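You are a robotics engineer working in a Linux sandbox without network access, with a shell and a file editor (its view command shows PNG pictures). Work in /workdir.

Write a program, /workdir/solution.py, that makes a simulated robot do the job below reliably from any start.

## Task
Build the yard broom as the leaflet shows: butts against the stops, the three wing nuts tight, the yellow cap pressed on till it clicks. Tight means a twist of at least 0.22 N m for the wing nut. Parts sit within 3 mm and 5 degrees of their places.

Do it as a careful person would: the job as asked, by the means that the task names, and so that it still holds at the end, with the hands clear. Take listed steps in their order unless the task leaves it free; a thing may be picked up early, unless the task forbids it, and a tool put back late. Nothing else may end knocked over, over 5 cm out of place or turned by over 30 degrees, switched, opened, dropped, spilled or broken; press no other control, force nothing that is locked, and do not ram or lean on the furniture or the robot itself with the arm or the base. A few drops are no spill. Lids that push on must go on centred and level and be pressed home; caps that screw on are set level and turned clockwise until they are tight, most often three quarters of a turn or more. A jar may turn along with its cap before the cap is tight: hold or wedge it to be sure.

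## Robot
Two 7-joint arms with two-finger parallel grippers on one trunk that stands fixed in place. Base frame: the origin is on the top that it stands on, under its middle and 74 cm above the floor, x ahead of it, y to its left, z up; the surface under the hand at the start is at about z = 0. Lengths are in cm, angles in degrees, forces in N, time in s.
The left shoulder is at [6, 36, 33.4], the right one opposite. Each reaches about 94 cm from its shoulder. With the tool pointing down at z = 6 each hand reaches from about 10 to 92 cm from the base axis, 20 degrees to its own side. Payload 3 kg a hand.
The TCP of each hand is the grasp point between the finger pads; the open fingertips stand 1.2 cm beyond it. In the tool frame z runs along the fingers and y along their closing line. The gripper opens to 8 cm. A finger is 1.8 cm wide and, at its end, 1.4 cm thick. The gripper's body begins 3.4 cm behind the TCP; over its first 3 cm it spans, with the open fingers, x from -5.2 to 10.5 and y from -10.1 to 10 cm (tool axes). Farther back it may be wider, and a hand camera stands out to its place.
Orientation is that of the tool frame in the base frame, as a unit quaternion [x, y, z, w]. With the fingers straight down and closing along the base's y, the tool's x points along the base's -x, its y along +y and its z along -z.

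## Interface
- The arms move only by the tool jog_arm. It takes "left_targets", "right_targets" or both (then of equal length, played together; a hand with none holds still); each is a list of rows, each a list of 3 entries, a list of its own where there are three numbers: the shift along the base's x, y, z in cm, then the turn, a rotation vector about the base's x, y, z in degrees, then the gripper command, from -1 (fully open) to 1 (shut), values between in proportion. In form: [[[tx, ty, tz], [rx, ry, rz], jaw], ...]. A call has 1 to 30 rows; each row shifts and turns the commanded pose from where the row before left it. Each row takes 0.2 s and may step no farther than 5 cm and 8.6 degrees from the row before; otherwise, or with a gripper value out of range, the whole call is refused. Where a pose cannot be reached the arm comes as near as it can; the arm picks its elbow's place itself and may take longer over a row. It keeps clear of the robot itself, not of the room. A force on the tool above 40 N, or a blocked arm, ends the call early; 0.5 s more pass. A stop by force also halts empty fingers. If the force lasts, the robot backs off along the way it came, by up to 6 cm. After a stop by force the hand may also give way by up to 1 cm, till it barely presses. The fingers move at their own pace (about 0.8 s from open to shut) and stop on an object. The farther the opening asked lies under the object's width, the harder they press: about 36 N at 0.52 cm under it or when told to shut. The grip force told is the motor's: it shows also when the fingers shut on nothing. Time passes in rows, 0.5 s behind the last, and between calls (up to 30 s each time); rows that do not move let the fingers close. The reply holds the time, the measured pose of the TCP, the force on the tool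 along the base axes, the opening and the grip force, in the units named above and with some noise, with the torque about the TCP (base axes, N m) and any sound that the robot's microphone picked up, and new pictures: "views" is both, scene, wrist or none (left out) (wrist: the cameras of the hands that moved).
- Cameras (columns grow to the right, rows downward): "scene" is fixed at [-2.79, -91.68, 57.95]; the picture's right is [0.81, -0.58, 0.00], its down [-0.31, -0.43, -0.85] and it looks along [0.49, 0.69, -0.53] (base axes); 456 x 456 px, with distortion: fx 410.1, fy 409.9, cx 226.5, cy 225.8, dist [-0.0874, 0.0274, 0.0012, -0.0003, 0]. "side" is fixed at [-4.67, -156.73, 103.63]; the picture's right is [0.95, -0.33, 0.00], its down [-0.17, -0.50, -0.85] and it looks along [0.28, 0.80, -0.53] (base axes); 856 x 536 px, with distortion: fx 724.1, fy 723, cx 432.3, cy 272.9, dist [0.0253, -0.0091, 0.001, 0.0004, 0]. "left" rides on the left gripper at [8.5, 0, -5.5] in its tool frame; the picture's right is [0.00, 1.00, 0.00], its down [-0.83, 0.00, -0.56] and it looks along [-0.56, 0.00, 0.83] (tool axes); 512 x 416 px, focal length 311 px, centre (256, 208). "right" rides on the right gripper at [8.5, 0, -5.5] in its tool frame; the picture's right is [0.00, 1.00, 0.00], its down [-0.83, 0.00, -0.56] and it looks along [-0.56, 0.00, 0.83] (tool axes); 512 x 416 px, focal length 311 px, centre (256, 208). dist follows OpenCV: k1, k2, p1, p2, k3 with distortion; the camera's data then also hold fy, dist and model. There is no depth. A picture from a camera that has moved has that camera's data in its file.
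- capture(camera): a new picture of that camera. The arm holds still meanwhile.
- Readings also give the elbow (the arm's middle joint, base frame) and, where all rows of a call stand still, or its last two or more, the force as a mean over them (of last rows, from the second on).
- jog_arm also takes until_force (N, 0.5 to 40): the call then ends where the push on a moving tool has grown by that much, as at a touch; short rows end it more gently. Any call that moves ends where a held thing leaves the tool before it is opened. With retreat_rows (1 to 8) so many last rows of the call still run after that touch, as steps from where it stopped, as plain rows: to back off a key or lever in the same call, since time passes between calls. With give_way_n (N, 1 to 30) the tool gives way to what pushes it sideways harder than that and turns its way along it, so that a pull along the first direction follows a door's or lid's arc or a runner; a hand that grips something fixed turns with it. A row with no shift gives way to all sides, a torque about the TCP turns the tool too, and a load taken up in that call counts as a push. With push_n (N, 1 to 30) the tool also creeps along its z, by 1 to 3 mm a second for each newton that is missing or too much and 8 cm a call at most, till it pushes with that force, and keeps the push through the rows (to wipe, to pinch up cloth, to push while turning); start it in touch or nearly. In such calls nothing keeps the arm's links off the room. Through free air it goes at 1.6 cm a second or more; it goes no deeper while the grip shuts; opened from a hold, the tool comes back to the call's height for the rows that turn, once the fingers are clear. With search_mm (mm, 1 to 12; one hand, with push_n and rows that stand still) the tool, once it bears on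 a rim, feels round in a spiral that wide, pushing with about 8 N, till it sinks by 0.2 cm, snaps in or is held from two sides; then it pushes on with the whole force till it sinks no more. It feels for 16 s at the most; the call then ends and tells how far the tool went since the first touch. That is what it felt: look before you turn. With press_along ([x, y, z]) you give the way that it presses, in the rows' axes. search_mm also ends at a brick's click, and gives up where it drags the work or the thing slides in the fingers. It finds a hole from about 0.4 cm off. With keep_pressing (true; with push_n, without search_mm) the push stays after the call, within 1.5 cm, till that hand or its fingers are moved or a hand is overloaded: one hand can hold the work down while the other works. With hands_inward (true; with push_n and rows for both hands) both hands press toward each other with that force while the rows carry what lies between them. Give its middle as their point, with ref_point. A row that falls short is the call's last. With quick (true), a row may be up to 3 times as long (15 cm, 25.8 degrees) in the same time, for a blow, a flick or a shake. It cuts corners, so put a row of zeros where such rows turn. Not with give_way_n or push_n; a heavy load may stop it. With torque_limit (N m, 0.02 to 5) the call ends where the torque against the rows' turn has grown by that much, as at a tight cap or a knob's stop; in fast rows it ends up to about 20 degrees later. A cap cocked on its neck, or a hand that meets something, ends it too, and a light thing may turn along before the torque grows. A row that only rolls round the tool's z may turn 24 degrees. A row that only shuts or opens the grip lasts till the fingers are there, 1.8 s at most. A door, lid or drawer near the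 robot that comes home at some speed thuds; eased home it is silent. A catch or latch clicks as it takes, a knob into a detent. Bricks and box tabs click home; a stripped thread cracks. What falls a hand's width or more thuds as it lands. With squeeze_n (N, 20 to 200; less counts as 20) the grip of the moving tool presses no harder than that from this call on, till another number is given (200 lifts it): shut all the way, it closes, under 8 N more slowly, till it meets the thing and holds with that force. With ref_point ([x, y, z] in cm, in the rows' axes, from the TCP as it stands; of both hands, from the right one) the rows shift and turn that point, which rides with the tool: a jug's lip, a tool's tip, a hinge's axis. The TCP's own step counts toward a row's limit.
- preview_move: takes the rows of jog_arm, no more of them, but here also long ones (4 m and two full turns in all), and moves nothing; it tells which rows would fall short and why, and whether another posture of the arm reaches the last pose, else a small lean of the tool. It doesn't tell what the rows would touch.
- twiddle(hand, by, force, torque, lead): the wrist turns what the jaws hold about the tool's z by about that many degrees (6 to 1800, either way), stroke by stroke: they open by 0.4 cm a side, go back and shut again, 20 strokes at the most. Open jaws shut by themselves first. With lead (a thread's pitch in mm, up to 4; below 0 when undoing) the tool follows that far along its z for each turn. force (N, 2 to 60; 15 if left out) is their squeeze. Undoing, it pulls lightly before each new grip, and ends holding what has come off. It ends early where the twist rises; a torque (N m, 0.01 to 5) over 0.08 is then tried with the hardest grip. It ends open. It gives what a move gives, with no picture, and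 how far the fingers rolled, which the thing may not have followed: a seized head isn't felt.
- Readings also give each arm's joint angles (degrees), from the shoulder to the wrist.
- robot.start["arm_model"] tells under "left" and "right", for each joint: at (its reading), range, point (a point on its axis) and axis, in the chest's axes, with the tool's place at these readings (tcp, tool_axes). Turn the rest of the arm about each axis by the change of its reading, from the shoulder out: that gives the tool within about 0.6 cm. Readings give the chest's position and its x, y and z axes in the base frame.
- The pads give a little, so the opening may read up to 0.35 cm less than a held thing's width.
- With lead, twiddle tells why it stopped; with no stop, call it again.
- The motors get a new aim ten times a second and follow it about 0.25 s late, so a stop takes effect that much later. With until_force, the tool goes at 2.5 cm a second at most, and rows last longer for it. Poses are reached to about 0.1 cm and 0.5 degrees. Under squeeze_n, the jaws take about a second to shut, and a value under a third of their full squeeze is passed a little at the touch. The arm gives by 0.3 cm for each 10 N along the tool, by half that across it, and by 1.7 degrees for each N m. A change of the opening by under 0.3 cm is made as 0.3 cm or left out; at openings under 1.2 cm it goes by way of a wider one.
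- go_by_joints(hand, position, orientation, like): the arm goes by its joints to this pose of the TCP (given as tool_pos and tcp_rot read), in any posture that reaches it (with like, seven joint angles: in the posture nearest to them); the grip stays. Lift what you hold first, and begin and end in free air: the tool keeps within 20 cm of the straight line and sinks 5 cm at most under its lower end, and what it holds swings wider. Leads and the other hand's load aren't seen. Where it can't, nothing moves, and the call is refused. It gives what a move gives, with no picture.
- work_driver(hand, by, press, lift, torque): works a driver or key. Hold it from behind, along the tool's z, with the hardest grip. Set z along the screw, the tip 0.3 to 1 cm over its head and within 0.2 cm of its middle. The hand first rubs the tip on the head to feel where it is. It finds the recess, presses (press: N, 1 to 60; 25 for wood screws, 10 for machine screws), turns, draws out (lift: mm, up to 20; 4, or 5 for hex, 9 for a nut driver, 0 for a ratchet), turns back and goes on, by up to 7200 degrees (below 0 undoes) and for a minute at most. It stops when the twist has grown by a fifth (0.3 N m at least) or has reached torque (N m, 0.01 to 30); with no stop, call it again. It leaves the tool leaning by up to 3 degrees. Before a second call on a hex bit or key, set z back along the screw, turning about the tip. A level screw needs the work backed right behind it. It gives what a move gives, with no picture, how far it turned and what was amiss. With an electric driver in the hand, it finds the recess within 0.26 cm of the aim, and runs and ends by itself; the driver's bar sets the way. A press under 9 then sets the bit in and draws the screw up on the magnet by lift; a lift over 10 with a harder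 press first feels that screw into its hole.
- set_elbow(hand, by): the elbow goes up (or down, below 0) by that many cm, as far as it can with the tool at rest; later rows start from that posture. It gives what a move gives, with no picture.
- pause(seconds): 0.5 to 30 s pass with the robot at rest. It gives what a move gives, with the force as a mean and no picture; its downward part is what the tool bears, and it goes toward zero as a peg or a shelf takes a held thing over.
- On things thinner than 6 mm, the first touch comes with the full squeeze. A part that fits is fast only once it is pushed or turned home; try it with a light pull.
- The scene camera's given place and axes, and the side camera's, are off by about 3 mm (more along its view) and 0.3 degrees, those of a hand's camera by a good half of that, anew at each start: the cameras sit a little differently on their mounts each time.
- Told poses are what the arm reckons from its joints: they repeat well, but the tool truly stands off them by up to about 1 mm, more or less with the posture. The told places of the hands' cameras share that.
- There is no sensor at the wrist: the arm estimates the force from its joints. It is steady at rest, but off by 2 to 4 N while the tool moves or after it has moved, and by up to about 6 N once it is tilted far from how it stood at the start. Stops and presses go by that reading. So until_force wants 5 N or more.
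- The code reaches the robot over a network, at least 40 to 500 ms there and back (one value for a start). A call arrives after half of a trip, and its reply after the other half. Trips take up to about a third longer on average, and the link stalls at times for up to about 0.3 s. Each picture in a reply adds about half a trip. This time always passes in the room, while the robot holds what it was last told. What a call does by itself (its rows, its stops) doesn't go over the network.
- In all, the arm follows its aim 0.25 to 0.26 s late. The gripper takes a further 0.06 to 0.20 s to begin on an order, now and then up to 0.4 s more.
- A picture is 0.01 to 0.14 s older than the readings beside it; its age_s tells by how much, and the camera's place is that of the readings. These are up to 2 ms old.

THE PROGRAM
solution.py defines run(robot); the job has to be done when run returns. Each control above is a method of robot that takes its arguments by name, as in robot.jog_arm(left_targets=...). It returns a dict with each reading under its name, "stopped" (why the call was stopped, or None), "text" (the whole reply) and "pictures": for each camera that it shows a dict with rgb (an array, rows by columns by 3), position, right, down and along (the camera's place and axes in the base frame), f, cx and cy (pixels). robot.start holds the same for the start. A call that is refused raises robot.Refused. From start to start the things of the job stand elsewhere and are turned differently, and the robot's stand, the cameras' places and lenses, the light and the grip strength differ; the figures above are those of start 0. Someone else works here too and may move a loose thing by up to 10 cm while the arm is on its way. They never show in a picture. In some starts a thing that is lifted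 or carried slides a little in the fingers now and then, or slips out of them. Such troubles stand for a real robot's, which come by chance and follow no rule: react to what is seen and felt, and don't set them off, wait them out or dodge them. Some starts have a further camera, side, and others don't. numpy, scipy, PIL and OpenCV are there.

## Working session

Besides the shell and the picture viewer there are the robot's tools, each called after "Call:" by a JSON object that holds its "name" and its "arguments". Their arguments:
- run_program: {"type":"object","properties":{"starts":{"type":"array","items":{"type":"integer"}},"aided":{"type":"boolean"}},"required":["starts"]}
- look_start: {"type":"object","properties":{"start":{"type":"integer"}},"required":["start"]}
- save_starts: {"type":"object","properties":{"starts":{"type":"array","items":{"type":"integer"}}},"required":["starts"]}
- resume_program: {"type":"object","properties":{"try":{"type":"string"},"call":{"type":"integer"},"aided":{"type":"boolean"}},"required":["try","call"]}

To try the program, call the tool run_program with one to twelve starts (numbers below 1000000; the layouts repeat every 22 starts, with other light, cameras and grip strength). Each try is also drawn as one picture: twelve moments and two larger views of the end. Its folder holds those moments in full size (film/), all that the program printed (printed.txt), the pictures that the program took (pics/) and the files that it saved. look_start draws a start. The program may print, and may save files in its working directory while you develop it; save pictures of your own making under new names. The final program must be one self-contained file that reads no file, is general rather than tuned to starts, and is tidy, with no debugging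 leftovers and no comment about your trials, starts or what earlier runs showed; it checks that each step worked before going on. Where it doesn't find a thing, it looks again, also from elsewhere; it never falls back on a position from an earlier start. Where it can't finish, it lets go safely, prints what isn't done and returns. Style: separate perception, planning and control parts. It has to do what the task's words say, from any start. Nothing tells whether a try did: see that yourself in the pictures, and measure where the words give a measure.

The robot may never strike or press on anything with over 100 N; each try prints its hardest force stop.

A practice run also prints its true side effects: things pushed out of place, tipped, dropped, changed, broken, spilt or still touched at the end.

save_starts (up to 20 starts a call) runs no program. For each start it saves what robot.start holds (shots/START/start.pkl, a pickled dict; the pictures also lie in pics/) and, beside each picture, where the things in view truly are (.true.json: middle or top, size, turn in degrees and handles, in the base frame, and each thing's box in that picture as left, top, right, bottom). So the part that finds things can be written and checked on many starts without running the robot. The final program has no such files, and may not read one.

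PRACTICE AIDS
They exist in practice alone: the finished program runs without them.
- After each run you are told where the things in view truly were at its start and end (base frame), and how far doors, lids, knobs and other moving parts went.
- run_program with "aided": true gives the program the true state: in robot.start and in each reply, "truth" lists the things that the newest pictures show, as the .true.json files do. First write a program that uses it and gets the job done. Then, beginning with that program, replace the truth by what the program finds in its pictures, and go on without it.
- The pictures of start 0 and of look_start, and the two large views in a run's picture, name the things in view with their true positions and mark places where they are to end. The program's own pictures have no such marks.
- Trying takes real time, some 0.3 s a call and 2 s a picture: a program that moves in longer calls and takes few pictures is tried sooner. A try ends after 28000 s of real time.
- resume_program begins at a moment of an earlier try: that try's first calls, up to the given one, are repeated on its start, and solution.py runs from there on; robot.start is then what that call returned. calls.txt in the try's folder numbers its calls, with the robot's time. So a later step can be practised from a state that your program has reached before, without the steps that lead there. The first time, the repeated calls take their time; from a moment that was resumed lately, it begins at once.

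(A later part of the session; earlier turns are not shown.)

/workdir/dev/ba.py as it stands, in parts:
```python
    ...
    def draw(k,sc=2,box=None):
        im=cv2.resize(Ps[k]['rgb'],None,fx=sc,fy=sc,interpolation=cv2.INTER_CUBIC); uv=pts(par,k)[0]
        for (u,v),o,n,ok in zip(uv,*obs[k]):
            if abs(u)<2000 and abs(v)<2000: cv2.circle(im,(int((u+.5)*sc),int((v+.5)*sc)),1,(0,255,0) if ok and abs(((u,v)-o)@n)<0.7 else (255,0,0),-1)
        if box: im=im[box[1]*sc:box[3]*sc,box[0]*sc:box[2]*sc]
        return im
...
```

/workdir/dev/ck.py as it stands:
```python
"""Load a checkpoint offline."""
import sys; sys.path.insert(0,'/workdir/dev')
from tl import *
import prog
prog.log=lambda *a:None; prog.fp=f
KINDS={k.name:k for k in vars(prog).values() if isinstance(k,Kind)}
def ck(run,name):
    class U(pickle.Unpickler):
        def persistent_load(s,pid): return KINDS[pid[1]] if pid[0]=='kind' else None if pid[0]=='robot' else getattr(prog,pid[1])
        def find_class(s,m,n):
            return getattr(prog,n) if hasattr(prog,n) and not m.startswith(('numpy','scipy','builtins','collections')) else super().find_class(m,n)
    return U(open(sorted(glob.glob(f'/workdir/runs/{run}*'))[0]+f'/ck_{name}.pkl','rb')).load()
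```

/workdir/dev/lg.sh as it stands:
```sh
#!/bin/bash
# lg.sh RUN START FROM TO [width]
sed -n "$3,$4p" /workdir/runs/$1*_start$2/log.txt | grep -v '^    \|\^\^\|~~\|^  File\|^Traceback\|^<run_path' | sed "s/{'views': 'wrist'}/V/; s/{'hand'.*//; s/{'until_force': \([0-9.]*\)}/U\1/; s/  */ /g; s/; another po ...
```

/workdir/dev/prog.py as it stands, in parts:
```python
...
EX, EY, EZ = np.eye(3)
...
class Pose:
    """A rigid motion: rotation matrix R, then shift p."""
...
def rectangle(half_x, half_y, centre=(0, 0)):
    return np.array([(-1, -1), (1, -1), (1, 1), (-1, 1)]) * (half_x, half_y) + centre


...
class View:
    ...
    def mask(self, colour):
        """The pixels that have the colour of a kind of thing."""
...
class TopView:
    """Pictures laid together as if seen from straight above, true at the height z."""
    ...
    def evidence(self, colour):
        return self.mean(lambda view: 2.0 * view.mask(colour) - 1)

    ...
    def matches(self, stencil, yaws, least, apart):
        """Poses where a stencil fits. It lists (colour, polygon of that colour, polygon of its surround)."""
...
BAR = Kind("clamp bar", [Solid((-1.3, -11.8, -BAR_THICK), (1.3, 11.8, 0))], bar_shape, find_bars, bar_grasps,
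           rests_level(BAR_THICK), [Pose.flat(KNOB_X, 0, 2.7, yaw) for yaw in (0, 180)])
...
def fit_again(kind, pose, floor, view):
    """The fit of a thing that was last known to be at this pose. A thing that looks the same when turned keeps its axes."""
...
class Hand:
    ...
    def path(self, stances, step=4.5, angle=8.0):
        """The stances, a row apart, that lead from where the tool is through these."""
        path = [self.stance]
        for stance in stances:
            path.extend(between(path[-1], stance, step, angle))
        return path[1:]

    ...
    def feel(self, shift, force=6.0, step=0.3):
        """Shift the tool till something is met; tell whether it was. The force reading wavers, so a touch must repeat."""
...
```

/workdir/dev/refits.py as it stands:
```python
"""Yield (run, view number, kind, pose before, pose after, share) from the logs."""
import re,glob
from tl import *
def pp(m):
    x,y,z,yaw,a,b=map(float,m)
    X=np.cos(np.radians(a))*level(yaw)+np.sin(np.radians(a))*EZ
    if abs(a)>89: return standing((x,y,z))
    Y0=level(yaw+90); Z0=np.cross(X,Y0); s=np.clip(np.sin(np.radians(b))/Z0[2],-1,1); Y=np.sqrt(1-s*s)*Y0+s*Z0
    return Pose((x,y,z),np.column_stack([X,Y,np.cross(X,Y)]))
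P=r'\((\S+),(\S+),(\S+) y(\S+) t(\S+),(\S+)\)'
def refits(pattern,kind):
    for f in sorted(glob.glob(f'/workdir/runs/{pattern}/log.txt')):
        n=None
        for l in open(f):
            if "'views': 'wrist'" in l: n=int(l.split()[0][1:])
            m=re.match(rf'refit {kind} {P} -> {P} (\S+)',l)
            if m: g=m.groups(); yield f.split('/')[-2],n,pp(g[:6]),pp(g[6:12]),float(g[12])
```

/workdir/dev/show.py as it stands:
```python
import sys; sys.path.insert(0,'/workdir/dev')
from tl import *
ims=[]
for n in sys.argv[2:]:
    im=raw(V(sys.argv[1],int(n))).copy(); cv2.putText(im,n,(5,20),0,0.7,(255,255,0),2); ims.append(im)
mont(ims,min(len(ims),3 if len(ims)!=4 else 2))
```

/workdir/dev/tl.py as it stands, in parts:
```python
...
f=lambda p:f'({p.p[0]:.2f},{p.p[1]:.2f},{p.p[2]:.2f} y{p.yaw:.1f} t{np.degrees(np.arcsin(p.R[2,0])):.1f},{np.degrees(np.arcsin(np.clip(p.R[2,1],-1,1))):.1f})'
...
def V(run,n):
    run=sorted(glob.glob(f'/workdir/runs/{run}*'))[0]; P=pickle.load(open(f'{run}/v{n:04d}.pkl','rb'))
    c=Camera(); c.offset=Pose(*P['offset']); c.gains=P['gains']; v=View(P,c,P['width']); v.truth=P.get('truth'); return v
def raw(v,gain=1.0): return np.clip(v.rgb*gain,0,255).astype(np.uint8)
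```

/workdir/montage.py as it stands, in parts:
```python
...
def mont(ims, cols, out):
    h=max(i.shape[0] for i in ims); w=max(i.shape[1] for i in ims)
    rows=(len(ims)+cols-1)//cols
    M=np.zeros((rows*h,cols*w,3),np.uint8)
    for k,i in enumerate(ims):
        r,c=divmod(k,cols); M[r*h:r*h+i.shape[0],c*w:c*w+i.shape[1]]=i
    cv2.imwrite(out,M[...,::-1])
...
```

```bash
cd /workdir && bash dev/lg.sh 040 34 805 872 150 | grep -v "^ #[0-9]* [0-9.]* [LR][1-5] .*w[0-9.]* e-*[0-9]* *$"; bash dev/lg.sh 040 34 895 972 150 | grep -v "^ #[0-9]* [0-9.]* [LR][0-9]* .*w[0-9.]* e-*[0-9]* *$"
```

```text
 #552 838.4 L1 [28.77 6.18 9.6 ] [-39.3 -0.1 -0.4] F[ 0.8 -0.4 -1.1] Mz-0.02 w7.98 e1 V 
refit shell (33.69,7.42,0.00 y50.4 t0.0,0.0) -> (33.71,7.44,-0.00 y50.5 t0.0,0.0) 0.75 0.79
 #557 843.2 L1 [55.72 9.38 9.65] [-89.8 -0.2 0.5] F[-0.8 -0.8 0. ] Mz0.04 w4.18 e4 V 
refit clamp bar (55.99,4.66,2.17 y0.0 t0.0,0.0) -> (55.97,4.62,2.03 y0.2 t-0.0,0.8) 0.89 0.95
 #559 846.8 L9 [55.85 7.46 2.58] [-89.8 -0.6 -0.2] F[-0.7 -0.8 0. ] Mz0.01 w4.18 e4 U8.0 
width 2.53 expected 2.6
 #567 855.2 L1 [28.75 6.14 7.54] [-39.6 0. -0.1] F[-1. -1.2 -1.8] Mz0.04 w2.53 e2 V 
in hand clamp bar [ 0.05 0.01 -0.19] [-0.01 -0.53 0.18] 0.82 0.89
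 #569 856.9 L1 [28.83 6.16 5.86] [-39.6 -0.6 -0.2] F[-1.8 -0.6 -2.2] Mz0.01 w2.53 e2 V 
in hand clamp bar [ 0.14 0. -0.01] [ 0. -0.18 -0. ] 0.86 0.91
 #575 866.5 L10 [28.9 6. 5.36] [-39.5 -0.7 -0. ] F[-0.3 -0.8 -0.7] Mz0.03 w2.53 e2 U6.0 stopped in row 5 (left hand): the force on the tool changed by
 #576 867.6 L7 [28.91 6. 5.36] [-39.5 -0.7 -0. ] F[-0.2 -1.3 0.1] Mz0.06 w2.53 e2 U6.0 stopped in row 2 (left hand): the force on the tool changed by 
 #579 869.9 L1 [28.88 6.07 5.86] [-39.5 -0.7 -0. ] F[-1. -2.3 -2.3] Mz0.07 w2.53 e2 V 
in hand clamp bar [-0.01 -0. -0. ] [ 0. -0. -0.07] 0.84 0.89
 #587 882.4 L9 [28.91 6.1 5.34] [-39.5 -0.6 0. ] F[-0.4 -1.4 -2.5] Mz0.03 w2.53 e2 U6.0 stopped in row 4 (left hand): the force on the tool changed by
 #588 883.5 L7 [28.91 6.1 5.34] [-39.5 -0.6 0. ] F[-0.4 -1. -1.4] Mz0.06 w2.53 e2 U6.0 stopped in row 3 (left hand): the force on the tool changed by 
 #591 885.8 L1 [28.86 6.12 5.79] [-39.2 -0.5 -0. ] F[-1.1 -0.3 -1.5] Mz0.09 w2.53 e2 V 
in hand clamp bar [-0.05 -0. -0.02] [ 0. 0.05 -0.1 ] 0.82 0.88
 #601 901.5 L9 [28.92 6.04 5.32] [-39.5 -0.7 -0.1] F[-1.6 -1.9 -0.4] Mz0.01 w2.53 e3 U6.0 stopped in row 4 (left hand): the force on the tool changed 
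 #602 902.6 L7 [28.93 6.05 5.32] [-39.5 -0.7 -0.1] F[-1.8 -1.6 -0.2] Mz0.03 w2.53 e3 U6.0 stopped in row 3 (left hand): the force on the tool changed 
 #605 904.9 L1 [28.93 6.13 5.85] [-39.5 -0.4 -0.2] F[-1.3 -1.8 -1.9] Mz0.11 w2.53 e3 V 
in hand clamp bar [ 0.14 0. -0. ] [-0. -0.05 -0.03] 0.87 0.91
 #609 911.3 L9 [28.97 6.07 5.34] [-39.6 -0.6 -0.1] F[ 0.5 -1.5 -0.6] Mz0.1 w2.53 e3 U6.0 stopped in row 5 (left hand): the force on the tool changed b
 #610 912.4 L7 [28.97 6.07 5.34] [-39.5 -0.5 -0. ] F[ 0.3 -1.6 -1.1] Mz0.05 w2.53 e3 U6.0 stopped in row 3 (left hand): the force on the tool changed 
TROUBLE the clamp bar does not go on its studs
 #626 929.3 L1 [55.87 7.32 9.56] [-89.5 -1.1 -0.1] F[-1.3 -1.3 -1. ] Mz0.03 w4.22 e-0 V 
refit clamp bar (55.97,4.62,2.03 y0.2 t-0.0,0.8) -> (56.09,4.63,2.03 y0.6 t-0.0,1.0) 0.91 0.95
 #631 934.5 go_by_joints L0 [50.34 26.38 27.39] [-29.9 -0.3 0.1] F[-0.9 0.1 -1.2] Mz-0.06 w4.22 e0 
 #633 936.6 go_by_joints L0 [48.3 33.53 33.93] [-7.5 0.1 0.1] F[-0.5 -0.9 -2.3] Mz0.09 w4.22 e0 
 #637 947.6 go_by_joints R0 [37.4 8.67 13.93] [ 30. -19.9 -0. ] F[-1.6 -1.3 2.5] Mz0.13 w7.98 e0 
 #638 948.4 R1 [37.41 8.69 13.96] [ 30. -19.9 -0. ] F[-1.6 -1.3 2.6] Mz0.13 w7.98 e0 V 
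refit shell (33.71,7.44,0.00 y50.5 t0.0,0.0) -> (33.53,7.18,-0.00 y50.2 t0.0,0.0) 0.84 0.81
SEATS [-0.02, -0.02, 0.01, 0.0, -0.01, -0.0, -0.01, -0.01]
NEXT clamp bar left IN [ 56.06 7.52 2.58 -89.42 -0.97 -0.02] [ 28.79 6.03 3.2 -39.81 -0. 0. ] (31.02,4.17,2.70 y50.2 t0.0,0.0)
 #641 955.1 go_by_joints R0 [ 26.49 -60.39 41.97] [-49.7 -0.3 0. ] F[-0.3 -0.5 -0.2] Mz-0.01 w7.98 e3 
 #645 959.0 go_by_joints L0 [40.26 23.44 19.67] [-12.5 0.1 -0.1] F[-0.5 -1.8 -1.3] Mz-0.02 w8.0 e-0 
 #649 963.1 L1 [28.7 5.96 9.61] [-39.8 -0.1 -0. ] F[-1.1 -0.8 -2.8] Mz0.09 w8.0 e1 V 
refit shell (33.53,7.18,0.00 y50.2 t0.0,0.0) -> (33.72,7.44,0.00 y50.5 t0.0,0.0) 0.68 0.76
 #654 968.0 L1 [55.81 9.31 9.61] [-88.7 -1.1 0. ] F[-0.8 -2.5 0.9] Mz0.07 w4.2 e3 V 
refit clamp bar (56.09,4.63,2.03 y0.6 t-0.0,1.0) -> (56.11,4.60,2.02 y0.6 t-0.0,1.0) 0.88 0.95
 #656 971.4 L9 [55.95 7.32 2.53] [-89.5 -1.1 0. ] F[-0.1 -0.8 0.3] Mz0.06 w4.2 e4 U8.0 
width 2.53 expected 2.6
 #664 979.3 L1 [28.95 6.05 7.5 ] [-39.8 0.3 -0.4] F[-1. -2.3 -2. ] Mz0.02 w2.53 e1 V 
in hand clamp bar [ 0.68 0.01 -0.17] [-0. -1.05 0.07] 0.96 0.96
 #666 981.0 L1 [29.44 5.73 5.91] [-39.3 -1.1 0.4] F[ 0. -2. -1.6] Mz0.01 w2.53 e2 V 
in hand clamp bar [-0. -0. -0.01] [-0. 0.03 0. ] 0.94 0.95
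 #670 988.4 L10 [29.37 5.65 4.28] [-39.3 -0.7 -0.1] F[-1.7 -1. -2.8] Mz0.08 w2.53 e2 U6.0 
 #671 989.1 L1 [29.37 5.66 4.28] [-39.3 -0.7 -0.1] F[-1.7 -1.1 -2.8] Mz0.09 w2.53 e2 V 
in hand clamp bar [-0.03 -0. -0.01] [ 0. -0.04 0.02] 0.9 0.93
 #672 991.0 L8 [29.39 5.68 3.63] [-39.3 -0.7 -0. ] F[-1.4 -1.7 0.2] Mz-0.01 w2.53 e2 U6.0 stopped in row 6 (left hand): the force on the tool changed 
 #673 992.2 L5 [29.4 5.68 3.63] [-39.3 -0.7 -0. ] F[-0.6 -1.1 -0.1] Mz-0.02 w2.53 e2 U6.0 stopped in row 3 (left hand): the force on the tool changed 
seated [-3.9 -0.05 3.41]
 #676 995.4 L1 [29.35 5.63 10.65] [-39.3 -0.7 -0. ] F[-1.2 -1.6 -0.2] Mz0.04 w3.53 e0 V 
refit clamp bar (31.23,4.42,2.70 y50.5 t0.0,0.0) -> (31.12,4.49,2.69 y50.7 t-0.0,-0.0) 0.97 0.99
off (-0.02,0.12,-0.01 y0.2 t-0.0,-0.0)
== checkpoint p12 at call 676
cpu 106
NEXT handle right IN [ 52.6 -45.32 1.5 94.98 -0. 0. ] [41.29 16.62 1.95 50.47 -0. 0. ] (34.42,8.29,1.65 y50.5 t0.0,0.0)
 #680 998.9 go_by_joints L0 [38.71 20.88 17.05] [-14.6 0.1 0.5] F[-0.4 -1.3 -0.7] Mz-0.02 w3.53 e-1 
 #682 1001.0 go_by_joints L0 [43.13 28.45 26.58] [-7.5 0.1 0. ] F[ 0.1 -1.4 -1.8] Mz0.02 w3.53 e0 
 #684 1003.2 go_by_joints L0 [47.53 35.88 36.2 ] [-0.1 -0.1 -0.2] F[ 1. -0.7 -1.8] Mz0.0 w3.53 e0 
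 #688 1014.7 go_by_joints R0 [41.35 16.78 10.35] [50.6 -0.2 -0.4] F[ 0.4 -1.1 1.4] Mz-0.03 w7.98 e0 
 #689 1016.2 R1 [41.31 16.68 10.36] [50.6 -0.1 -0.3] F[ 1. -0.5 1.4] Mz-0.04 w7.98 e0 V 
refit shell (33.72,7.44,0.00 y50.5 t0.0,0.0) -> (33.50,7.18,-0.00 y50.3 t0.0,0.0) 0.93 0.92
 #692 1021.4 R1 [ 52.76 -48.27 8.48] [94.9 -0.1 -0.2] F[-0.2 0.2 0.6] Mz-0.13 w3.98 e2 V 
refit handle (53.54,-56.08,1.20 y95.0 t0.0,0.0) -> (53.70,-55.83,1.20 y97.6 t0.0,0.0) 0.26 0.22
TROUBLE the handle is not where it was
```

```bash
cd /workdir && python3 dev/show.py 040_start34 569 605 666 692; cat src/p20*
```

```text
# ======================================================================================
# Perception
# ======================================================================================

CAMERA_MOUNT = Pose((8.5, 0, -5.5), turn(-34.2 * EY) @ turn(90 * EZ))

Fit = namedtuple("Fit", "pose share ends")


class Camera:
    """What is known of one hand camera: how it sits off its told place, and its colour cast."""

    def __init__(self):
        self.offset = Pose()
        self.gains = np.ones(3, np.float32)


class View:
    """One picture of a hand camera, with the poses of the camera and of its tool."""

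    def __init__(self, picture, camera, opening):
        u, _, vt = np.linalg.svd(np.column_stack([picture[k] for k in ("right", "down", "along")]))
        told = Pose(picture["position"], u @ vt)
        self.tool = told @ CAMERA_MOUNT.inv()
        self.eye = told @ camera.offset
        self.rgb = np.asarray(picture["rgb"], np.float32) * camera.gains
        self.focal = picture["f"]
        self.centre = np.array([picture["cx"], picture["cy"]]) - 0.5
        self.opening = opening
        self.clear = np.ones(self.rgb.shape[:2], np.uint8)
        self._cues = {}
        self._hide_fingers()

    def _hide_fingers(self):
        rings = [(1.0, 0.95, -0.06, 1.5), (-0.65, 1.0, -0.06, 1.6), (-0.65, 1.0, 0.7, 1.6), (-4.0, 1.3, 0.2, 3.0)]
        for side in (1, -1):
            for pair in (rings[:2], rings[2:]):
                self.hide(self.tool([(sx * half, side * (self.opening / 2 + y), z)
                                     for z, half, *ys in pair for y in ys for sx in (1, -1)]))

    def outline(self, corners):
        """The pixels that the convex body with these corners covers."""
        hull = cv2.convexHull(np.clip(self.project(corners) * 8, -30000, 30000).astype(np.int32))
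        return cv2.fillConvexPoly(np.zeros_like(self.clear), hull, 1, shift=3)

    def hide(self, corners):
        """Leave out of account whatever lies behind the body with these corners."""
        self.clear &= 1 - cv2.dilate(self.outline(corners), np.ones((5, 5)))

    def project(self, points):
        local = (np.asarray(points, float) - self.eye.p) @ self.eye.R
        return local[..., :2] / np.maximum(local[..., 2:], 0.05) * self.focal + self.centre

    def on_level(self, pixels, z):
        """Where the rays of these pixels meet the height z."""
        flat = (np.asarray(pixels, float) - self.centre) / self.focal
        rays = np.concatenate([flat, np.ones_like(flat[..., :1])], -1) @ self.eye.R.T
        return self.eye.p + rays * (z - self.eye.p[2]) / np.minimum(rays[..., 2:], -1e-3)

    def sample(self, image, pixels, mode=cv2.INTER_LINEAR):
        shape = pixels.shape[:-1]
        flat = np.clip(pixels, -1e4, 1e4).astype(np.float32).reshape(-1, 2)
        grid = np.concatenate([flat, np.zeros((-len(flat) % 1024, 2), np.float32)]).reshape(-1, 1024, 2)
        values = cv2.remap(image, grid, None, mode, borderMode=cv2.BORDER_REPLICATE)
        return values.reshape(-1, *image.shape[2:])[:len(flat)].reshape(*shape, *image.shape[2:])

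    def shows(self, pixels, border=3):
        far = np.array(self.clear.shape[::-1]) - 1 - border
        inside = np.all((pixels >= border) & (pixels <= far), axis=-1)
        return inside & (self.sample(self.clear, pixels, cv2.INTER_NEAREST) > 0)

    def cue(self, name):
        """The picture as one number a pixel (three for "any") that marks a kind of surface."""
        if name not in self._cues:
            red, green, blue = np.moveaxis(self.rgb, -1, 0)
            self._cues[name] = np.ascontiguousarray({
                "any": lambda: self.rgb * 0.58,
                "light": lambda: self.rgb.mean(-1),
                "dark": lambda: -self.rgb.mean(-1),
                "blue": lambda: blue - red,
                "warm": lambda: 90 * np.log((red + 20) / (blue + 20)),
                "green": lambda: 1.5 * green - red - 0.5 * blue,
                "yellow": lambda: (red + green) / 2 - blue,
            }[name](), np.float32)
        return self._cues[name]

    def mask(self, colour):
        """The pixels that have the colour of a kind of thing."""
        if "mask " + colour not in self._cues:
            red, green, blue = np.moveaxis(np.log(cv2.GaussianBlur(self.rgb, (0, 0), 0.8) + 6), -1, 0)
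            self._cues["mask " + colour] = (self.clear & {
                "blue": lambda: blue - red > 0.5,
                "green": lambda: (green - red > 0.15) & (green - blue > 0.3),
                "yellow": lambda: (green - blue > 0.72) & (red - green < 0.33) & (red - green > -0.1),
                "warm": lambda: (red - blue > 0.17) & (red - green > 0.02),
                "brown": lambda: (red - blue > 0.42) & (red - green > 0.23),
                "plain": lambda: red - blue < 0.17,
                "pale": lambda: (np.abs(red - blue) < 0.17) & (green > np.median(green) + 0.2),
                "dusky": lambda: (np.abs(red - blue + 0.15) < 0.4) & (green < np.percentile(green, 70) - 0.45),
                "black": lambda: (np.abs(red - blue) < 0.5) & (green < np.percentile(green, 70) - 0.75),
            }[colour]()).astype(np.uint8)
        return self._cues["mask " + colour]


def gather(edges):
    """One array each for the points, the tangents and the cues of a list of edges."""
    return (np.vstack([e.points for e in edges]), np.vstack([e.tangents for e in edges]),
            np.concatenate([[e.cue] * len(e.points) for e in edges]))


def image_normals(view, points, tangents):
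    """The pixels of edge points, and the unit normals there that point to the cue's side."""
    pixels = view.project(points)
    along = unit(view.project(points + 0.01 * tangents) - pixels)
    return pixels, along[..., ::-1] * (1, -1)


def edge_offsets(view, pixels, normals, cue, reach):
    """How far along its normal each point's edge lies in the picture, and how strong it is."""
    steps = np.arange(-reach - 2.0, reach + 2.01, 0.5)
    spots = (pixels[:, None, None] + steps[:, None, None] * normals[:, None, None]
             + np.array([-1.0, 0, 1])[:, None] * (normals[:, ::-1] * (1, -1))[:, None, None])
    profile = view.sample(view.cue(cue), spots, cv2.INTER_CUBIC).mean(2)
    slope = 2 * ndimage.gaussian_filter1d(profile, 1.5, axis=1, order=1)
    if slope.ndim == 3:
        slope = np.linalg.norm(slope, axis=-1)
    before, here, after = slope[:, :-2], slope[:, 1:-1], slope[:, 2:]
    peaks = np.where((here >= before) & (here > after), here, 0) * np.exp(-0.7 * (steps[1:-1] / reach) ** 2)
    row, best = np.arange(len(pixels)), np.argmax(peaks, 1)
    before, here, after = before[row, best], here[row, best], after[row, best]
    fine = 0.25 * (before - after) / np.minimum(before - 2 * here + after, -1e-6)
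    return steps[best + 1] + np.clip(fine, -0.5, 0.5), np.where(peaks[row, best] > 0, here, 0)


def match_edges(shape, pose, view, reach):
    """Per edge point that shows: its offset, its strength, and the offset's gain per change of pose."""
    points, tangents, cues = gather(shape(pose.inv()(view.eye.p)))
    pixels, normals = image_normals(view, pose(points), tangents @ pose.R.T)
    keep = view.shows(pixels)
    points, cues, pixels, normals = points[keep], cues[keep], pixels[keep], normals[keep]
    offsets, strengths = np.zeros((2, len(points)))
    for cue in set(cues):
        mine = cues == cue
        offsets[mine], strengths[mine] = edge_offsets(view, pixels[mine], normals[mine], cue, reach)
    local = (pose(points) - view.eye.p) @ view.eye.R
    slant = -np.sum(normals * local[:, :2], 1) / local[:, 2]
    per_shift = (np.column_stack([normals, slant]) * view.focal / local[:, 2:]) @ view.eye.R.T @ pose.R
    return offsets, strengths, np.hstack([per_shift, np.radians(np.cross(points, per_shift))])


def fit_pose(shape, guess, views, slack, reaches=(8, 5, 3, 2, 1.5), axes=None):
    """Move a shape from a guessed pose till its edges lie on those of the pictures.

    slack tells how far it may stray along and about the x, y and z of axes (its own, if
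    none are given). The fit also tells what share of the edges was met: of all, and of those
    that fix the shape along its x.
    """
    axes = guess if axes is None else axes
    held = axes.inv() @ guess
    lever = np.cross(np.eye(3), held.p).T * np.pi / 180
    basis = np.block([[held.R.T, held.R.T @ lever], [np.zeros((3, 3)), held.R.T]]) * np.asarray(slack, float)
    state, pose = np.zeros(6), guess
    for reach in reaches:
        offsets, strengths, gains = map(np.concatenate, zip(*(match_edges(shape, pose, v, reach) for v in views)))
        if len(offsets) < 8:
            return Fit(pose, 0.0, 0.0)
        crosswise = np.abs(gains[:, 0]) > np.abs(gains[:, 1])
        trust, gains, step = np.clip((strengths - 1.5) / 4, 0, 1), gains @ basis, np.zeros(6)
        for scale in reach * np.array([1.0, 0.6, 0.4, 0.3, 0.25, 0.25]):
            weights = trust / (1 + ((offsets - gains @ step) / scale) ** 2) ** 2
            step = np.linalg.solve(gains.T * weights @ gains + np.eye(6), gains.T @ (weights * offsets) - state)
        state += step
        pose = axes.varied(state * slack) @ held
    met = (np.abs(offsets - gains @ step) < 1.0) & (strengths > 2.5)
    return Fit(pose, float(met.mean()), float(met[crosswise].mean()) if crosswise.sum() > 3 else 0.3)


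def edge_scores(shape, pose, view, shifts, blur):
    """How well a shape's edges are met (0 to 1) for each of many small shifts of one pose."""
    points, tangents, cues = gather(shape(pose.inv()(view.eye.p)))
    pixels, normals = image_normals(view, pose(points), tangents @ pose.R.T)
    pixels = view.project(pose(points) + np.asarray(shifts)[:, None])
    votes = np.zeros(pixels.shape[:2])
    for cue in set(cues):
        mine = cues == cue
        slopes = view.sample(gradient(view, "light" if cue == "any" else cue, blur), pixels[:, mine])
        across = np.sum(slopes * normals[mine], -1) / np.sqrt(np.sum(slopes ** 2, -1) + (5.0 / blur) ** 2)
        votes[:, mine] = 1.5 * across ** 2 - 0.5 if cue == "any" else across * np.abs(across)
    shown = view.shows(pixels)
    return (votes * shown).sum(1) / np.maximum(shown.sum(1), 0.6 * len(points))


def gradient(view, cue, blur):
    key = f"slope {cue} {blur}"
    if key not in view._cues:
        smooth = cv2.GaussianBlur(view.cue(cue), (0, 0), blur)
        view._cues[key] = np.dstack([cv2.Scharr(smooth, -1, 1, 0), cv2.Scharr(smooth, -1, 0, 1)]) / 32
    return view._cues[key]


def level_shifts(span, step):
    ticks = np.arange(-int(span / step), int(span / step) + 1) * step
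    return np.array([(x, y, 0) for x in ticks for y in ticks])


def search_pose(shape, poses, views, shifts, blur=1.5, keep=1):
    """The best few of all these poses under all these shifts."""
    found = []
    for pose in poses:
        scores = sum(edge_scores(shape, pose, view, shifts, blur) for view in views)
        found.append((scores.max(), pose.shifted(shifts[np.argmax(scores)])))
    return [pose for _, pose in sorted(found, key=lambda item: -item[0])[:keep]]


def best_fit(shape, guesses, views, slack, **options):
    return max((fit_pose(shape, guess, views, slack, **options) for guess in guesses), key=lambda fit: fit.share)


def calibrate(camera, pictures, opening):
    """Take a camera's colour cast from the grey table, and its place from the finger pads."""
    camera.offset, camera.gains = Pose(), np.ones(3, np.float32)
    views = [View(picture, camera, opening) for picture in pictures]
    pixels = np.vstack([view.rgb[view.clear > 0][::7] for view in views]) + 1
    tint = np.median(pixels / pixels.mean(1, keepdims=True), axis=0)
    camera.gains = (1 / tint).astype(np.float32)
    for view in views:
        view.eye = Pose()
        view.clear[:] = 1
    pads = lambda eye: pads_shape(opening)
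    shifts, fits = level_shifts(0.64, 0.04), []
    for depth in (-0.5, -0.25, 0.0, 0.25, 0.5):
        tool, = search_pose(pads, [CAMERA_MOUNT.inv().shifted(depth * EZ)], views, shifts, 2.5)
        fits.append(fit_pose(pads, tool, views, (0.3, 0.3, 0.3, 0, 0, 0.2), (6, 4, 3, 2, 1.5, 1.5), Pose(tool.p)))
    best = max(fits, key=lambda fit: fit.share)
    if best.share > 0.5:
        camera.offset = CAMERA_MOUNT.inv() @ best.pose.inv()
    return best.share
```

View /workdir/tmp/m.png

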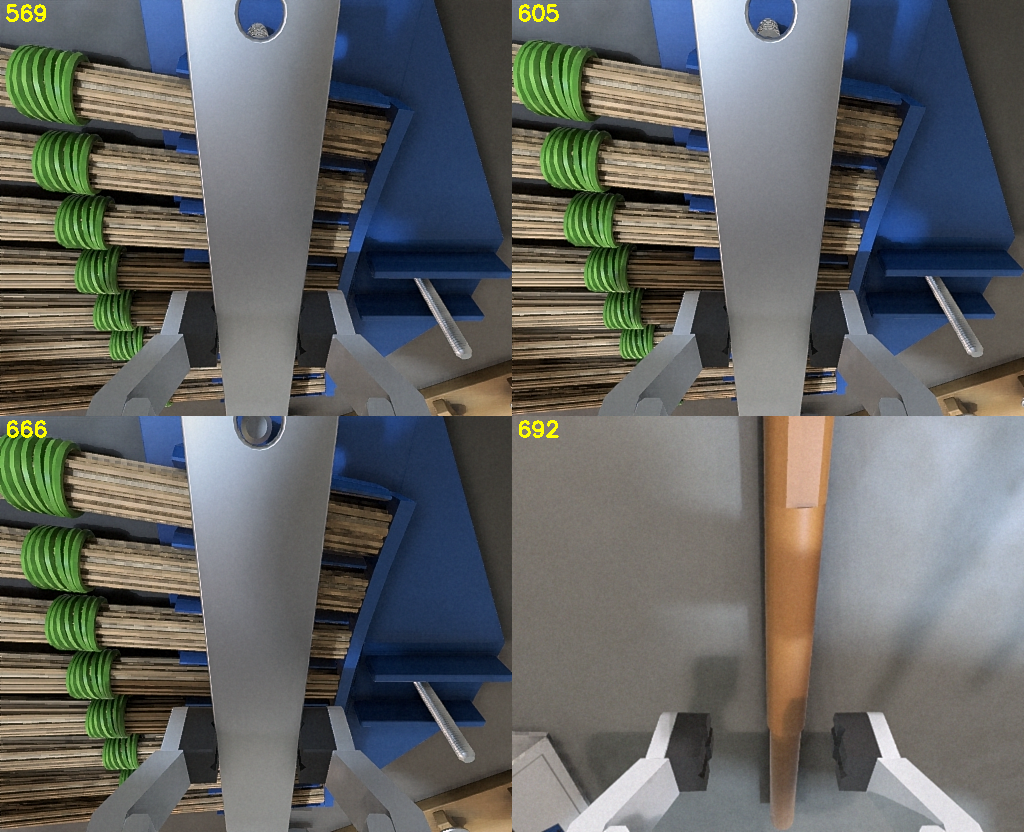

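```bash
cd /workdir && cat > tmp/a2.py <<'EOF'
import sys; sys.path.insert(0,'/workdir/dev')
from refits import *
ims=[]
for n,s in ((557,'55.99,4.66,2.17,0,0,0'),(654,'56.09,4.63,2.03,0.6,0,1.0')):
    v=V('040_start34',n); p=pp(s.split(','))
    for d in (0,.25,-.25,.5,-.5,.8,-.8):
        fit=fit_again(BAR,p@Pose(d*EY),0.8,v); print(n,d,f(fit.pose),round(fit.share,2))
    ims.append(draw(v,[(bar_shape,fit_again(BAR,p,0.8,v).pose)]))
v=V('040_start34',692); p=pp('53.54,-56.08,1.20,95.0,0,0'.split(','))
ims.append(draw(v,[(handle_shape,p)]))
v=V('040_start35',[n for r,n,a,b,s in refits('040_start35','cover') if s<0.45][0]); p=pp('41.70,15.30,2.80,90.4,0,0'.split(','))
ims.append(draw(v,[(cover_shape,p)]))
mont(ims,2)
EOF
python3 tmp/a2.py; grep -n "handle" runs/040_start34/log.txt | head -12 | cut -c1-160; ls runs/040_start34 | grep -v "^v\|^ck\|^sv"
```

```text
557 0 (55.97,4.62,2.03 y0.2 t-0.0,0.8) 0.89
557 0.25 (55.96,5.36,2.17 y0.1 t-0.0,-0.4) 0.95
557 -0.25 (55.97,4.62,2.03 y0.2 t-0.0,0.8) 0.89
557 0.5 (55.96,5.36,2.17 y0.1 t-0.0,-0.4) 0.95
557 -0.5 (55.97,4.62,2.03 y0.2 t-0.0,0.8) 0.89
557 0.8 (55.96,5.36,2.18 y0.1 t-0.0,-0.4) 0.95
557 -0.8 (55.97,4.62,2.02 y0.2 t-0.0,0.8) 0.89
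654 0 (56.11,4.60,2.02 y0.6 t-0.0,1.0) 0.88
654 0.25 (56.10,5.35,2.18 y0.5 t-0.0,-0.2) 0.95
654 -0.25 (56.11,4.60,2.02 y0.6 t-0.0,1.0) 0.88
654 0.5 (56.10,5.35,2.18 y0.5 t-0.0,-0.2) 0.95
654 -0.5 (56.12,4.04,1.92 y0.6 t-0.0,1.8) 0.86
654 0.8 (56.10,5.35,2.18 y0.5 t-0.0,-0.2) 0.95
654 -0.8 (56.12,4.04,1.92 y0.6 t-0.0,1.8) 0.86
83:stock handle (11.41,-13.04,1.18 y4.8 t0.0,0.0)
103:    handle right [ 52. -38.]
115:    handle right IN
144:    handle left IN
162:    handle left [58. 24.]
178:    handle left IN
390:NEXT handle right aside [ 27.36 -11.71   1.48   4.76  -0.     0.  ] [ 52.17 -39.99   1.58  94.76  -0.     0.  ] (53.49,-55.94,1.28 y94.8 t0.0,0.0)
394:refit handle (11.41,-13.04,1.18 y4.8 t0.0,0.0) -> (11.33,-13.04,1.18 y4.4 t0.0,0.0) 0.75 0.75
406:refit handle (53.49,-55.94,1.20 y94.8 t0.0,0.0) -> (53.54,-56.08,1.20 y95.0 t0.0,0.0) 0.6 1.0
955:NEXT handle right IN [ 52.6  -45.32   1.5   94.98  -0.     0.  ] [41.29 16.62  1.95 50.47 -0.    0.  ] (34.42,8.29,1.65 y50.5 t0.0,0.0)
970:refit handle (53.54,-56.08,1.20 y95.0 t0.0,0.0) -> (53.70,-55.83,1.20 y97.6 t0.0,0.0) 0.26 0.22
971:TROUBLE the handle is not where it was
calls.txt
film
film.png
log.txt
pics
printed.txt
shop.pkl
solution.py
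```

View /workdir/tmp/m.png

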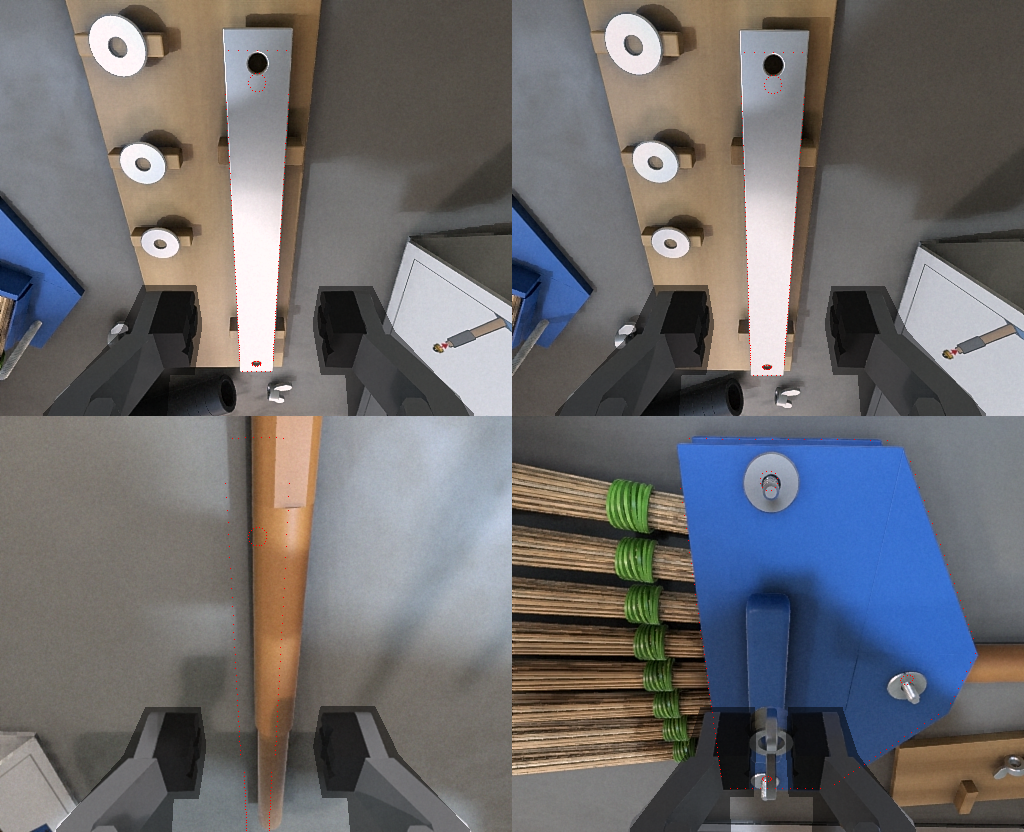

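```bash
cd /workdir && grep -n "handle" runs/040_start41/log.txt | grep -v "^[0-9]*:    " | head -20 | cut -c1-170; bash dev/lg.sh 040 41 185 232 120 | grep -v "^ #[0-9]* [0-9.]* .*w[0-9.]* e-*[0-9]* *$"; grep -n "handle" runs/040_start43/log.txt | grep -v "^[0-9]*:    "| head -8 | cut -c1-170; grep -n "handle" runs/040_start42/log.txt | grep -v "^[0-9]*:    "| head -6 | cut -c1-170;  python3 - <<'EOF'
import sys; sys.path.insert(0,'/workdir/dev')
from refits import *
for s in (41,42,43):
    print([(n,round(sh,2)) for r,n,a,b,sh in refits(f'040_start{s}','handle')])
EOF
```

```text
57:stock handle (11.64,16.63,1.19 y9.7 t0.0,0.0)
184:NEXT handle left aside [34.31 20.49  1.49  9.66 -0.    0.  ] [ 39.19  58.15   1.58 -50.34  -0.     0.  ] (24.51,75.86,1.28 y-50.3 t0.0,0.0)
187:refit handle (11.64,16.63,1.19 y9.7 t0.0,0.0) -> (13.12,16.93,1.19 y9.0 t0.0,0.0) 0.04 0.75
188:TROUBLE the handle is not where it was
210:<run_path>.Trouble: the handle is not where it was
221:found handle (1.38,21.86,3.06 y12.5 t1.2,-0.0)
626:NEXT handle right aside [25.64 27.93  1.85 11.94  1.82  0.1 ] [ 22.45  17.25   1.58 251.94  -0.     0.  ] (29.58,39.11,1.28 y-108.1 t0.0,0.0)
631:refit handle (3.16,23.18,0.82 y11.9 t1.8,0.1) -> (3.39,23.15,0.82 y12.3 t1.8,0.1) 0.54 0.0
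632:TROUBLE the handle is not where it was
654:<run_path>.Trouble: the handle is not where it was
666:found handle (44.86,31.63,0.92 y-168.7 t5.1,0.4)
1160:END ['2 bundle to fit', '1 handle to fit', '1 cover to fit', '3 washer to fit', '3 wing nut to fit', '1 grip to fit', '1 cap to fit', 'butts to bring to the stops', 
 #66 149.5 L1 [34.25 20.32 8.44] [ 9.8 0.2 -0.1] F[ 0.2 -3. 1.4] Mz-0.06 w3.98 e0 V 
refit handle (11.64,16.63,1.19 y9.7 t0.0,0.0) -> (13.12,16.93,1.19 y9.0 t0.0,0.0) 0.04 0.75
TROUBLE the handle is not where it was
 #78 172.7 R1 [34.77 22.75 27.92] [ 30.2 -19.8 0.5] F[-1.1 1.5 2.3] Mz0.33 w8.0 e0 V 
found handle (1.38,21.86,3.06 y12.5 t1.2,-0.0)
 #81 176.7 R1 [29.46 31.83 19.96] [ -9.8 -20.1 -0.4] F[-0.2 2.7 0.8] Mz0.21 w8.0 e1 V 
 #84 180.2 R1 [20.38 19.66 19.97] [ 10.1 -19.8 0.2] F[-0.1 1.2 1. ] Mz0.39 w8.0 e0 V 
gauged (1.38,21.86,3.06 y12.5 t1.2,-0.0) -> (3.16,23.18,0.82 y11.9 t1.8,0.1) 0.44
NEXT cap left aside [ 39.02 11.27 1.55 -129.83 -0. 0. ] [ 58.59 14.71 1.63 -129.83 -0. 0. ] (59.43,15.71,1.48 y-129.8 t0
 #91 196.6 L1 [38.95 11.17 8.61] [-129.7 -0.5 -0.4] F[-0.9 -4.2 -0.8] Mz-0.24 w4.18 e0 V 
57:stock handle (22.09,16.40,1.18 y0.1 t0.0,0.0)
133:site (34.00,16.00,0.00 y82.0 t0.0,0.0) -3.1 the handle cannot be moved
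185:NEXT handle left aside [38.09 16.41  1.48  0.05 -0.    0.  ] [30.07 71.48  1.58 15.05 -0.    0.  ] (14.62,67.32,1.28 y15.1 t0.0,0.0)
189:refit handle (22.09,16.40,1.18 y0.1 t0.0,0.0) -> (21.95,16.60,1.18 y0.2 t0.0,0.0) 0.71 0.75
202:refit handle (14.62,67.32,1.20 y15.1 t0.0,0.0) -> (15.34,67.43,1.20 y15.6 t0.0,0.0) 0.67 1.0
604:NEXT handle left IN [25.74 70.33  1.5  15.57 -0.    0.  ] [42.12 27.22  1.95 89.81 -0.    0.  ] (42.09,16.42,1.65 y89.8 t0.0,0.0)
611:refit handle (15.34,67.43,1.20 y15.6 t0.0,0.0) -> (15.22,67.55,1.20 y14.7 t0.0,0.0) 0.57 0.0
612:TROUBLE the handle is not where it was
64:stock handle (20.92,25.70,1.21 y3.7 t0.0,0.0)
202:NEXT handle left aside [36.89 26.72  1.51  3.68 -0.    0.  ] [29.11 66.21  1.58 63.68 -0.    0.  ] (22.02,51.87,1.28 y63.7 t0.0,0.0)
206:refit handle (20.92,25.70,1.21 y3.7 t0.0,0.0) -> (21.04,25.45,1.21 y4.4 t0.0,0.0) 0.61 0.0
207:TROUBLE the handle is not where it was
229:<run_path>.Trouble: the handle is not where it was
237:found handle (21.14,25.65,1.20 y3.5 t0.0,0.0)
[(66, 0.04), (398, 0.54)]
[(69, 0.61), (80, 0.59), (92, 0.8), (321, 0.72), (339, 0.66), (760, 0.85)]
[(68, 0.71), (80, 0.67), (399, 0.57)]
```

```bash
cd /workdir && cat > tmp/a3.py <<'EOF'
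import sys; sys.path.insert(0,'/workdir/dev')
from refits import *
ims=[]
for r,n,s in (('41',66,'11.64,16.63,1.19,9.7,0,0'),('41',78,'1.38,21.86,3.06,12.5,1.2,0'),('41',84,'3.16,23.18,0.82,11.9,1.8,0'),('41',398,'3.39,23.15,0.82,12.3,1.8,0'),('42',69,'21.04,25.45,1.21,4.4,0,0'),('43',399,'15.22,67.55,1.20,14.7,0,0')):
    v=V('040_start'+r,n); p=pp(s.split(','))
    ims.append(draw(v,[(handle_shape,p)]))
mont(ims,3)
EOF
python3 tmp/a3.py
```

```text
(no output)
```

View /workdir/tmp/m.png

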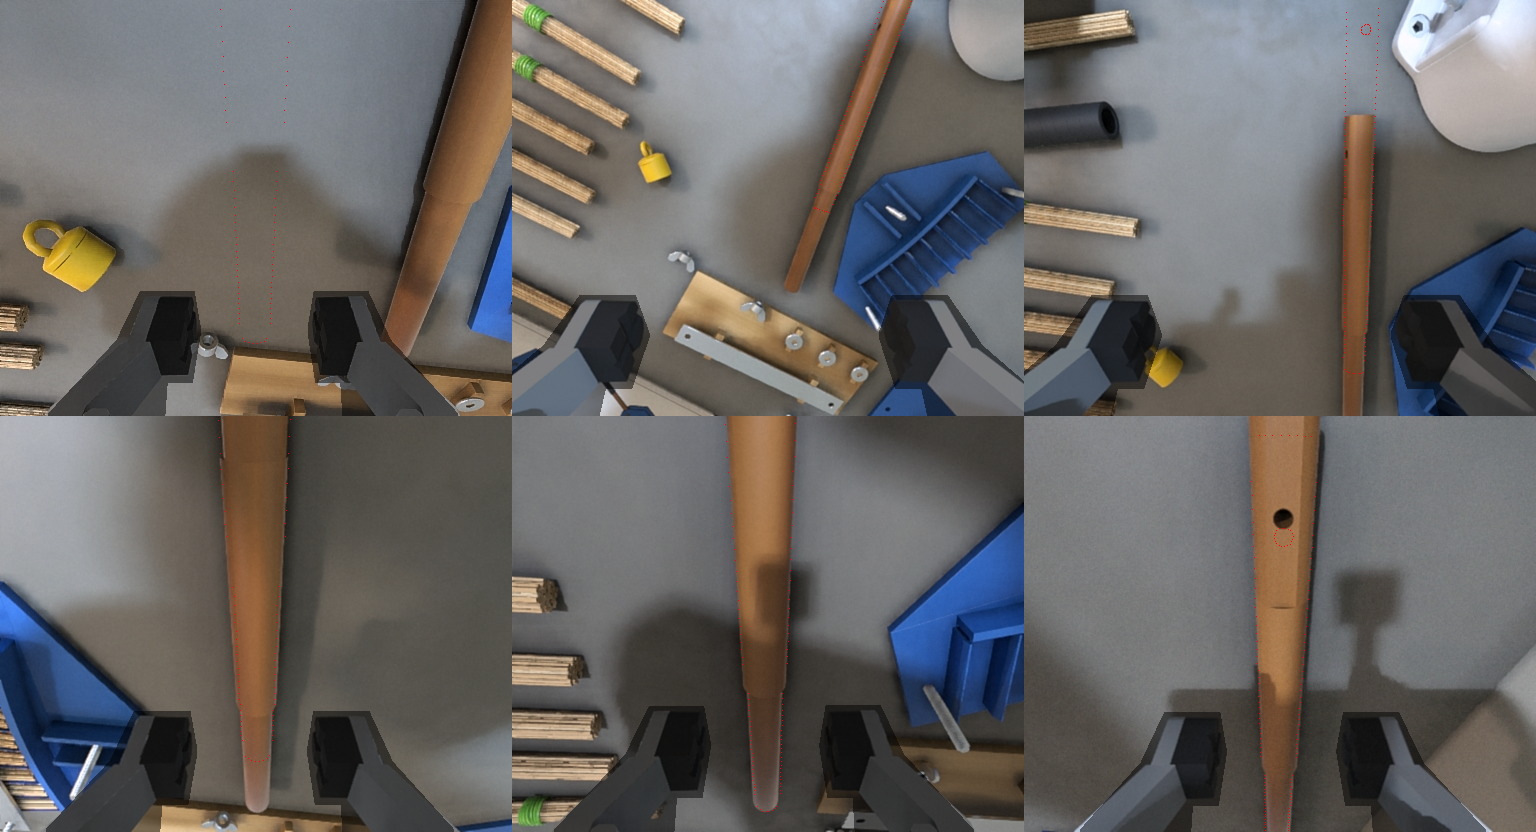

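```bash
cd /workdir
cat > tmp/a4.py <<'EOF'
import sys; sys.path.insert(0,'/workdir/dev')
from refits import *
v=V('040_start41',78)
top=TopView([v],1.2); ev=top.evidence('brown')
stencil = [("brown", rectangle(16.3, 0.9), rectangle(18.0, 2.6))]
print([f(p) for p in top.matches(stencil, range(0, 180, 3), 0.4, 6)])
ims=[raw(v),np.repeat(v.mask('brown')[...,None],3,2)*255,np.repeat(v.mask('warm')[...,None],3,2)*255]
v=V('040_start43',399); ims+=[raw(v),np.repeat(v.mask('brown')[...,None],3,2)*255,np.repeat(v.mask('warm')[...,None],3,2)*255]
mont(ims,3)
import collections
print(collections.Counter(r[:3] for r,n,a,b,s in refits('0[2-4]*','handle')))
EOF
python3 tmp/a4.py; du -sh runs; df -h . | tail -1; cat tmp/s2.py
```

```text
['(29.31,28.66,1.20 y12.0 t0.0,0.0)', '(23.31,27.46,1.20 y12.0 t0.0,0.0)', '(38.51,30.66,1.20 y12.0 t0.0,0.0)', '(16.51,25.86,1.20 y12.0 t0.0,0.0)', '(44.51,31.86,1.20 y12.0 t0.0,0.0)']
Counter({'040': 72, '036': 48, '033': 16, '026': 4, '038': 4, '020': 2, '039': 2})
3.8G	runs
/dev/vda        252G  5.3G   76G   7% /
import sys; sys.path.insert(0,'/workdir/dev')
from refits import *
ds=sorted(glob.glob('runs/02[234]_*')+glob.glob('runs/036_*'))[int(sys.argv[1])::2]
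for d in [d for d in ds if glob.glob(d+'/sv7.pkl')]:
    txt=open(d+'/log.txt').read(); vs=survey_views(d[5:]); out=[]; t=time.time()
    for k in (SHELL,BUNDLE,BAR,HANDLE,COVER,GRIP,CAP,TRAY):
        old=[pp(m)(middle_of(k)) for m in re.findall(rf'stock {k.name} {P}',txt)]
        new=[p(middle_of(k)) for p in k.find(vs)]
        if k is BUNDLE: new=new[:8]
        else: new=new[:1]
        e=[min([np.linalg.norm(n-o) for n in new],default=99) for o in old]
        if len(new)!=len(old) or max(e,default=0)>0.25: out.append(f'{k.name} {len(old)}/{len(new)} {max(e,default=0):.2f}')
    print(d[5:],out,round(time.time()-t),flush=True)
```

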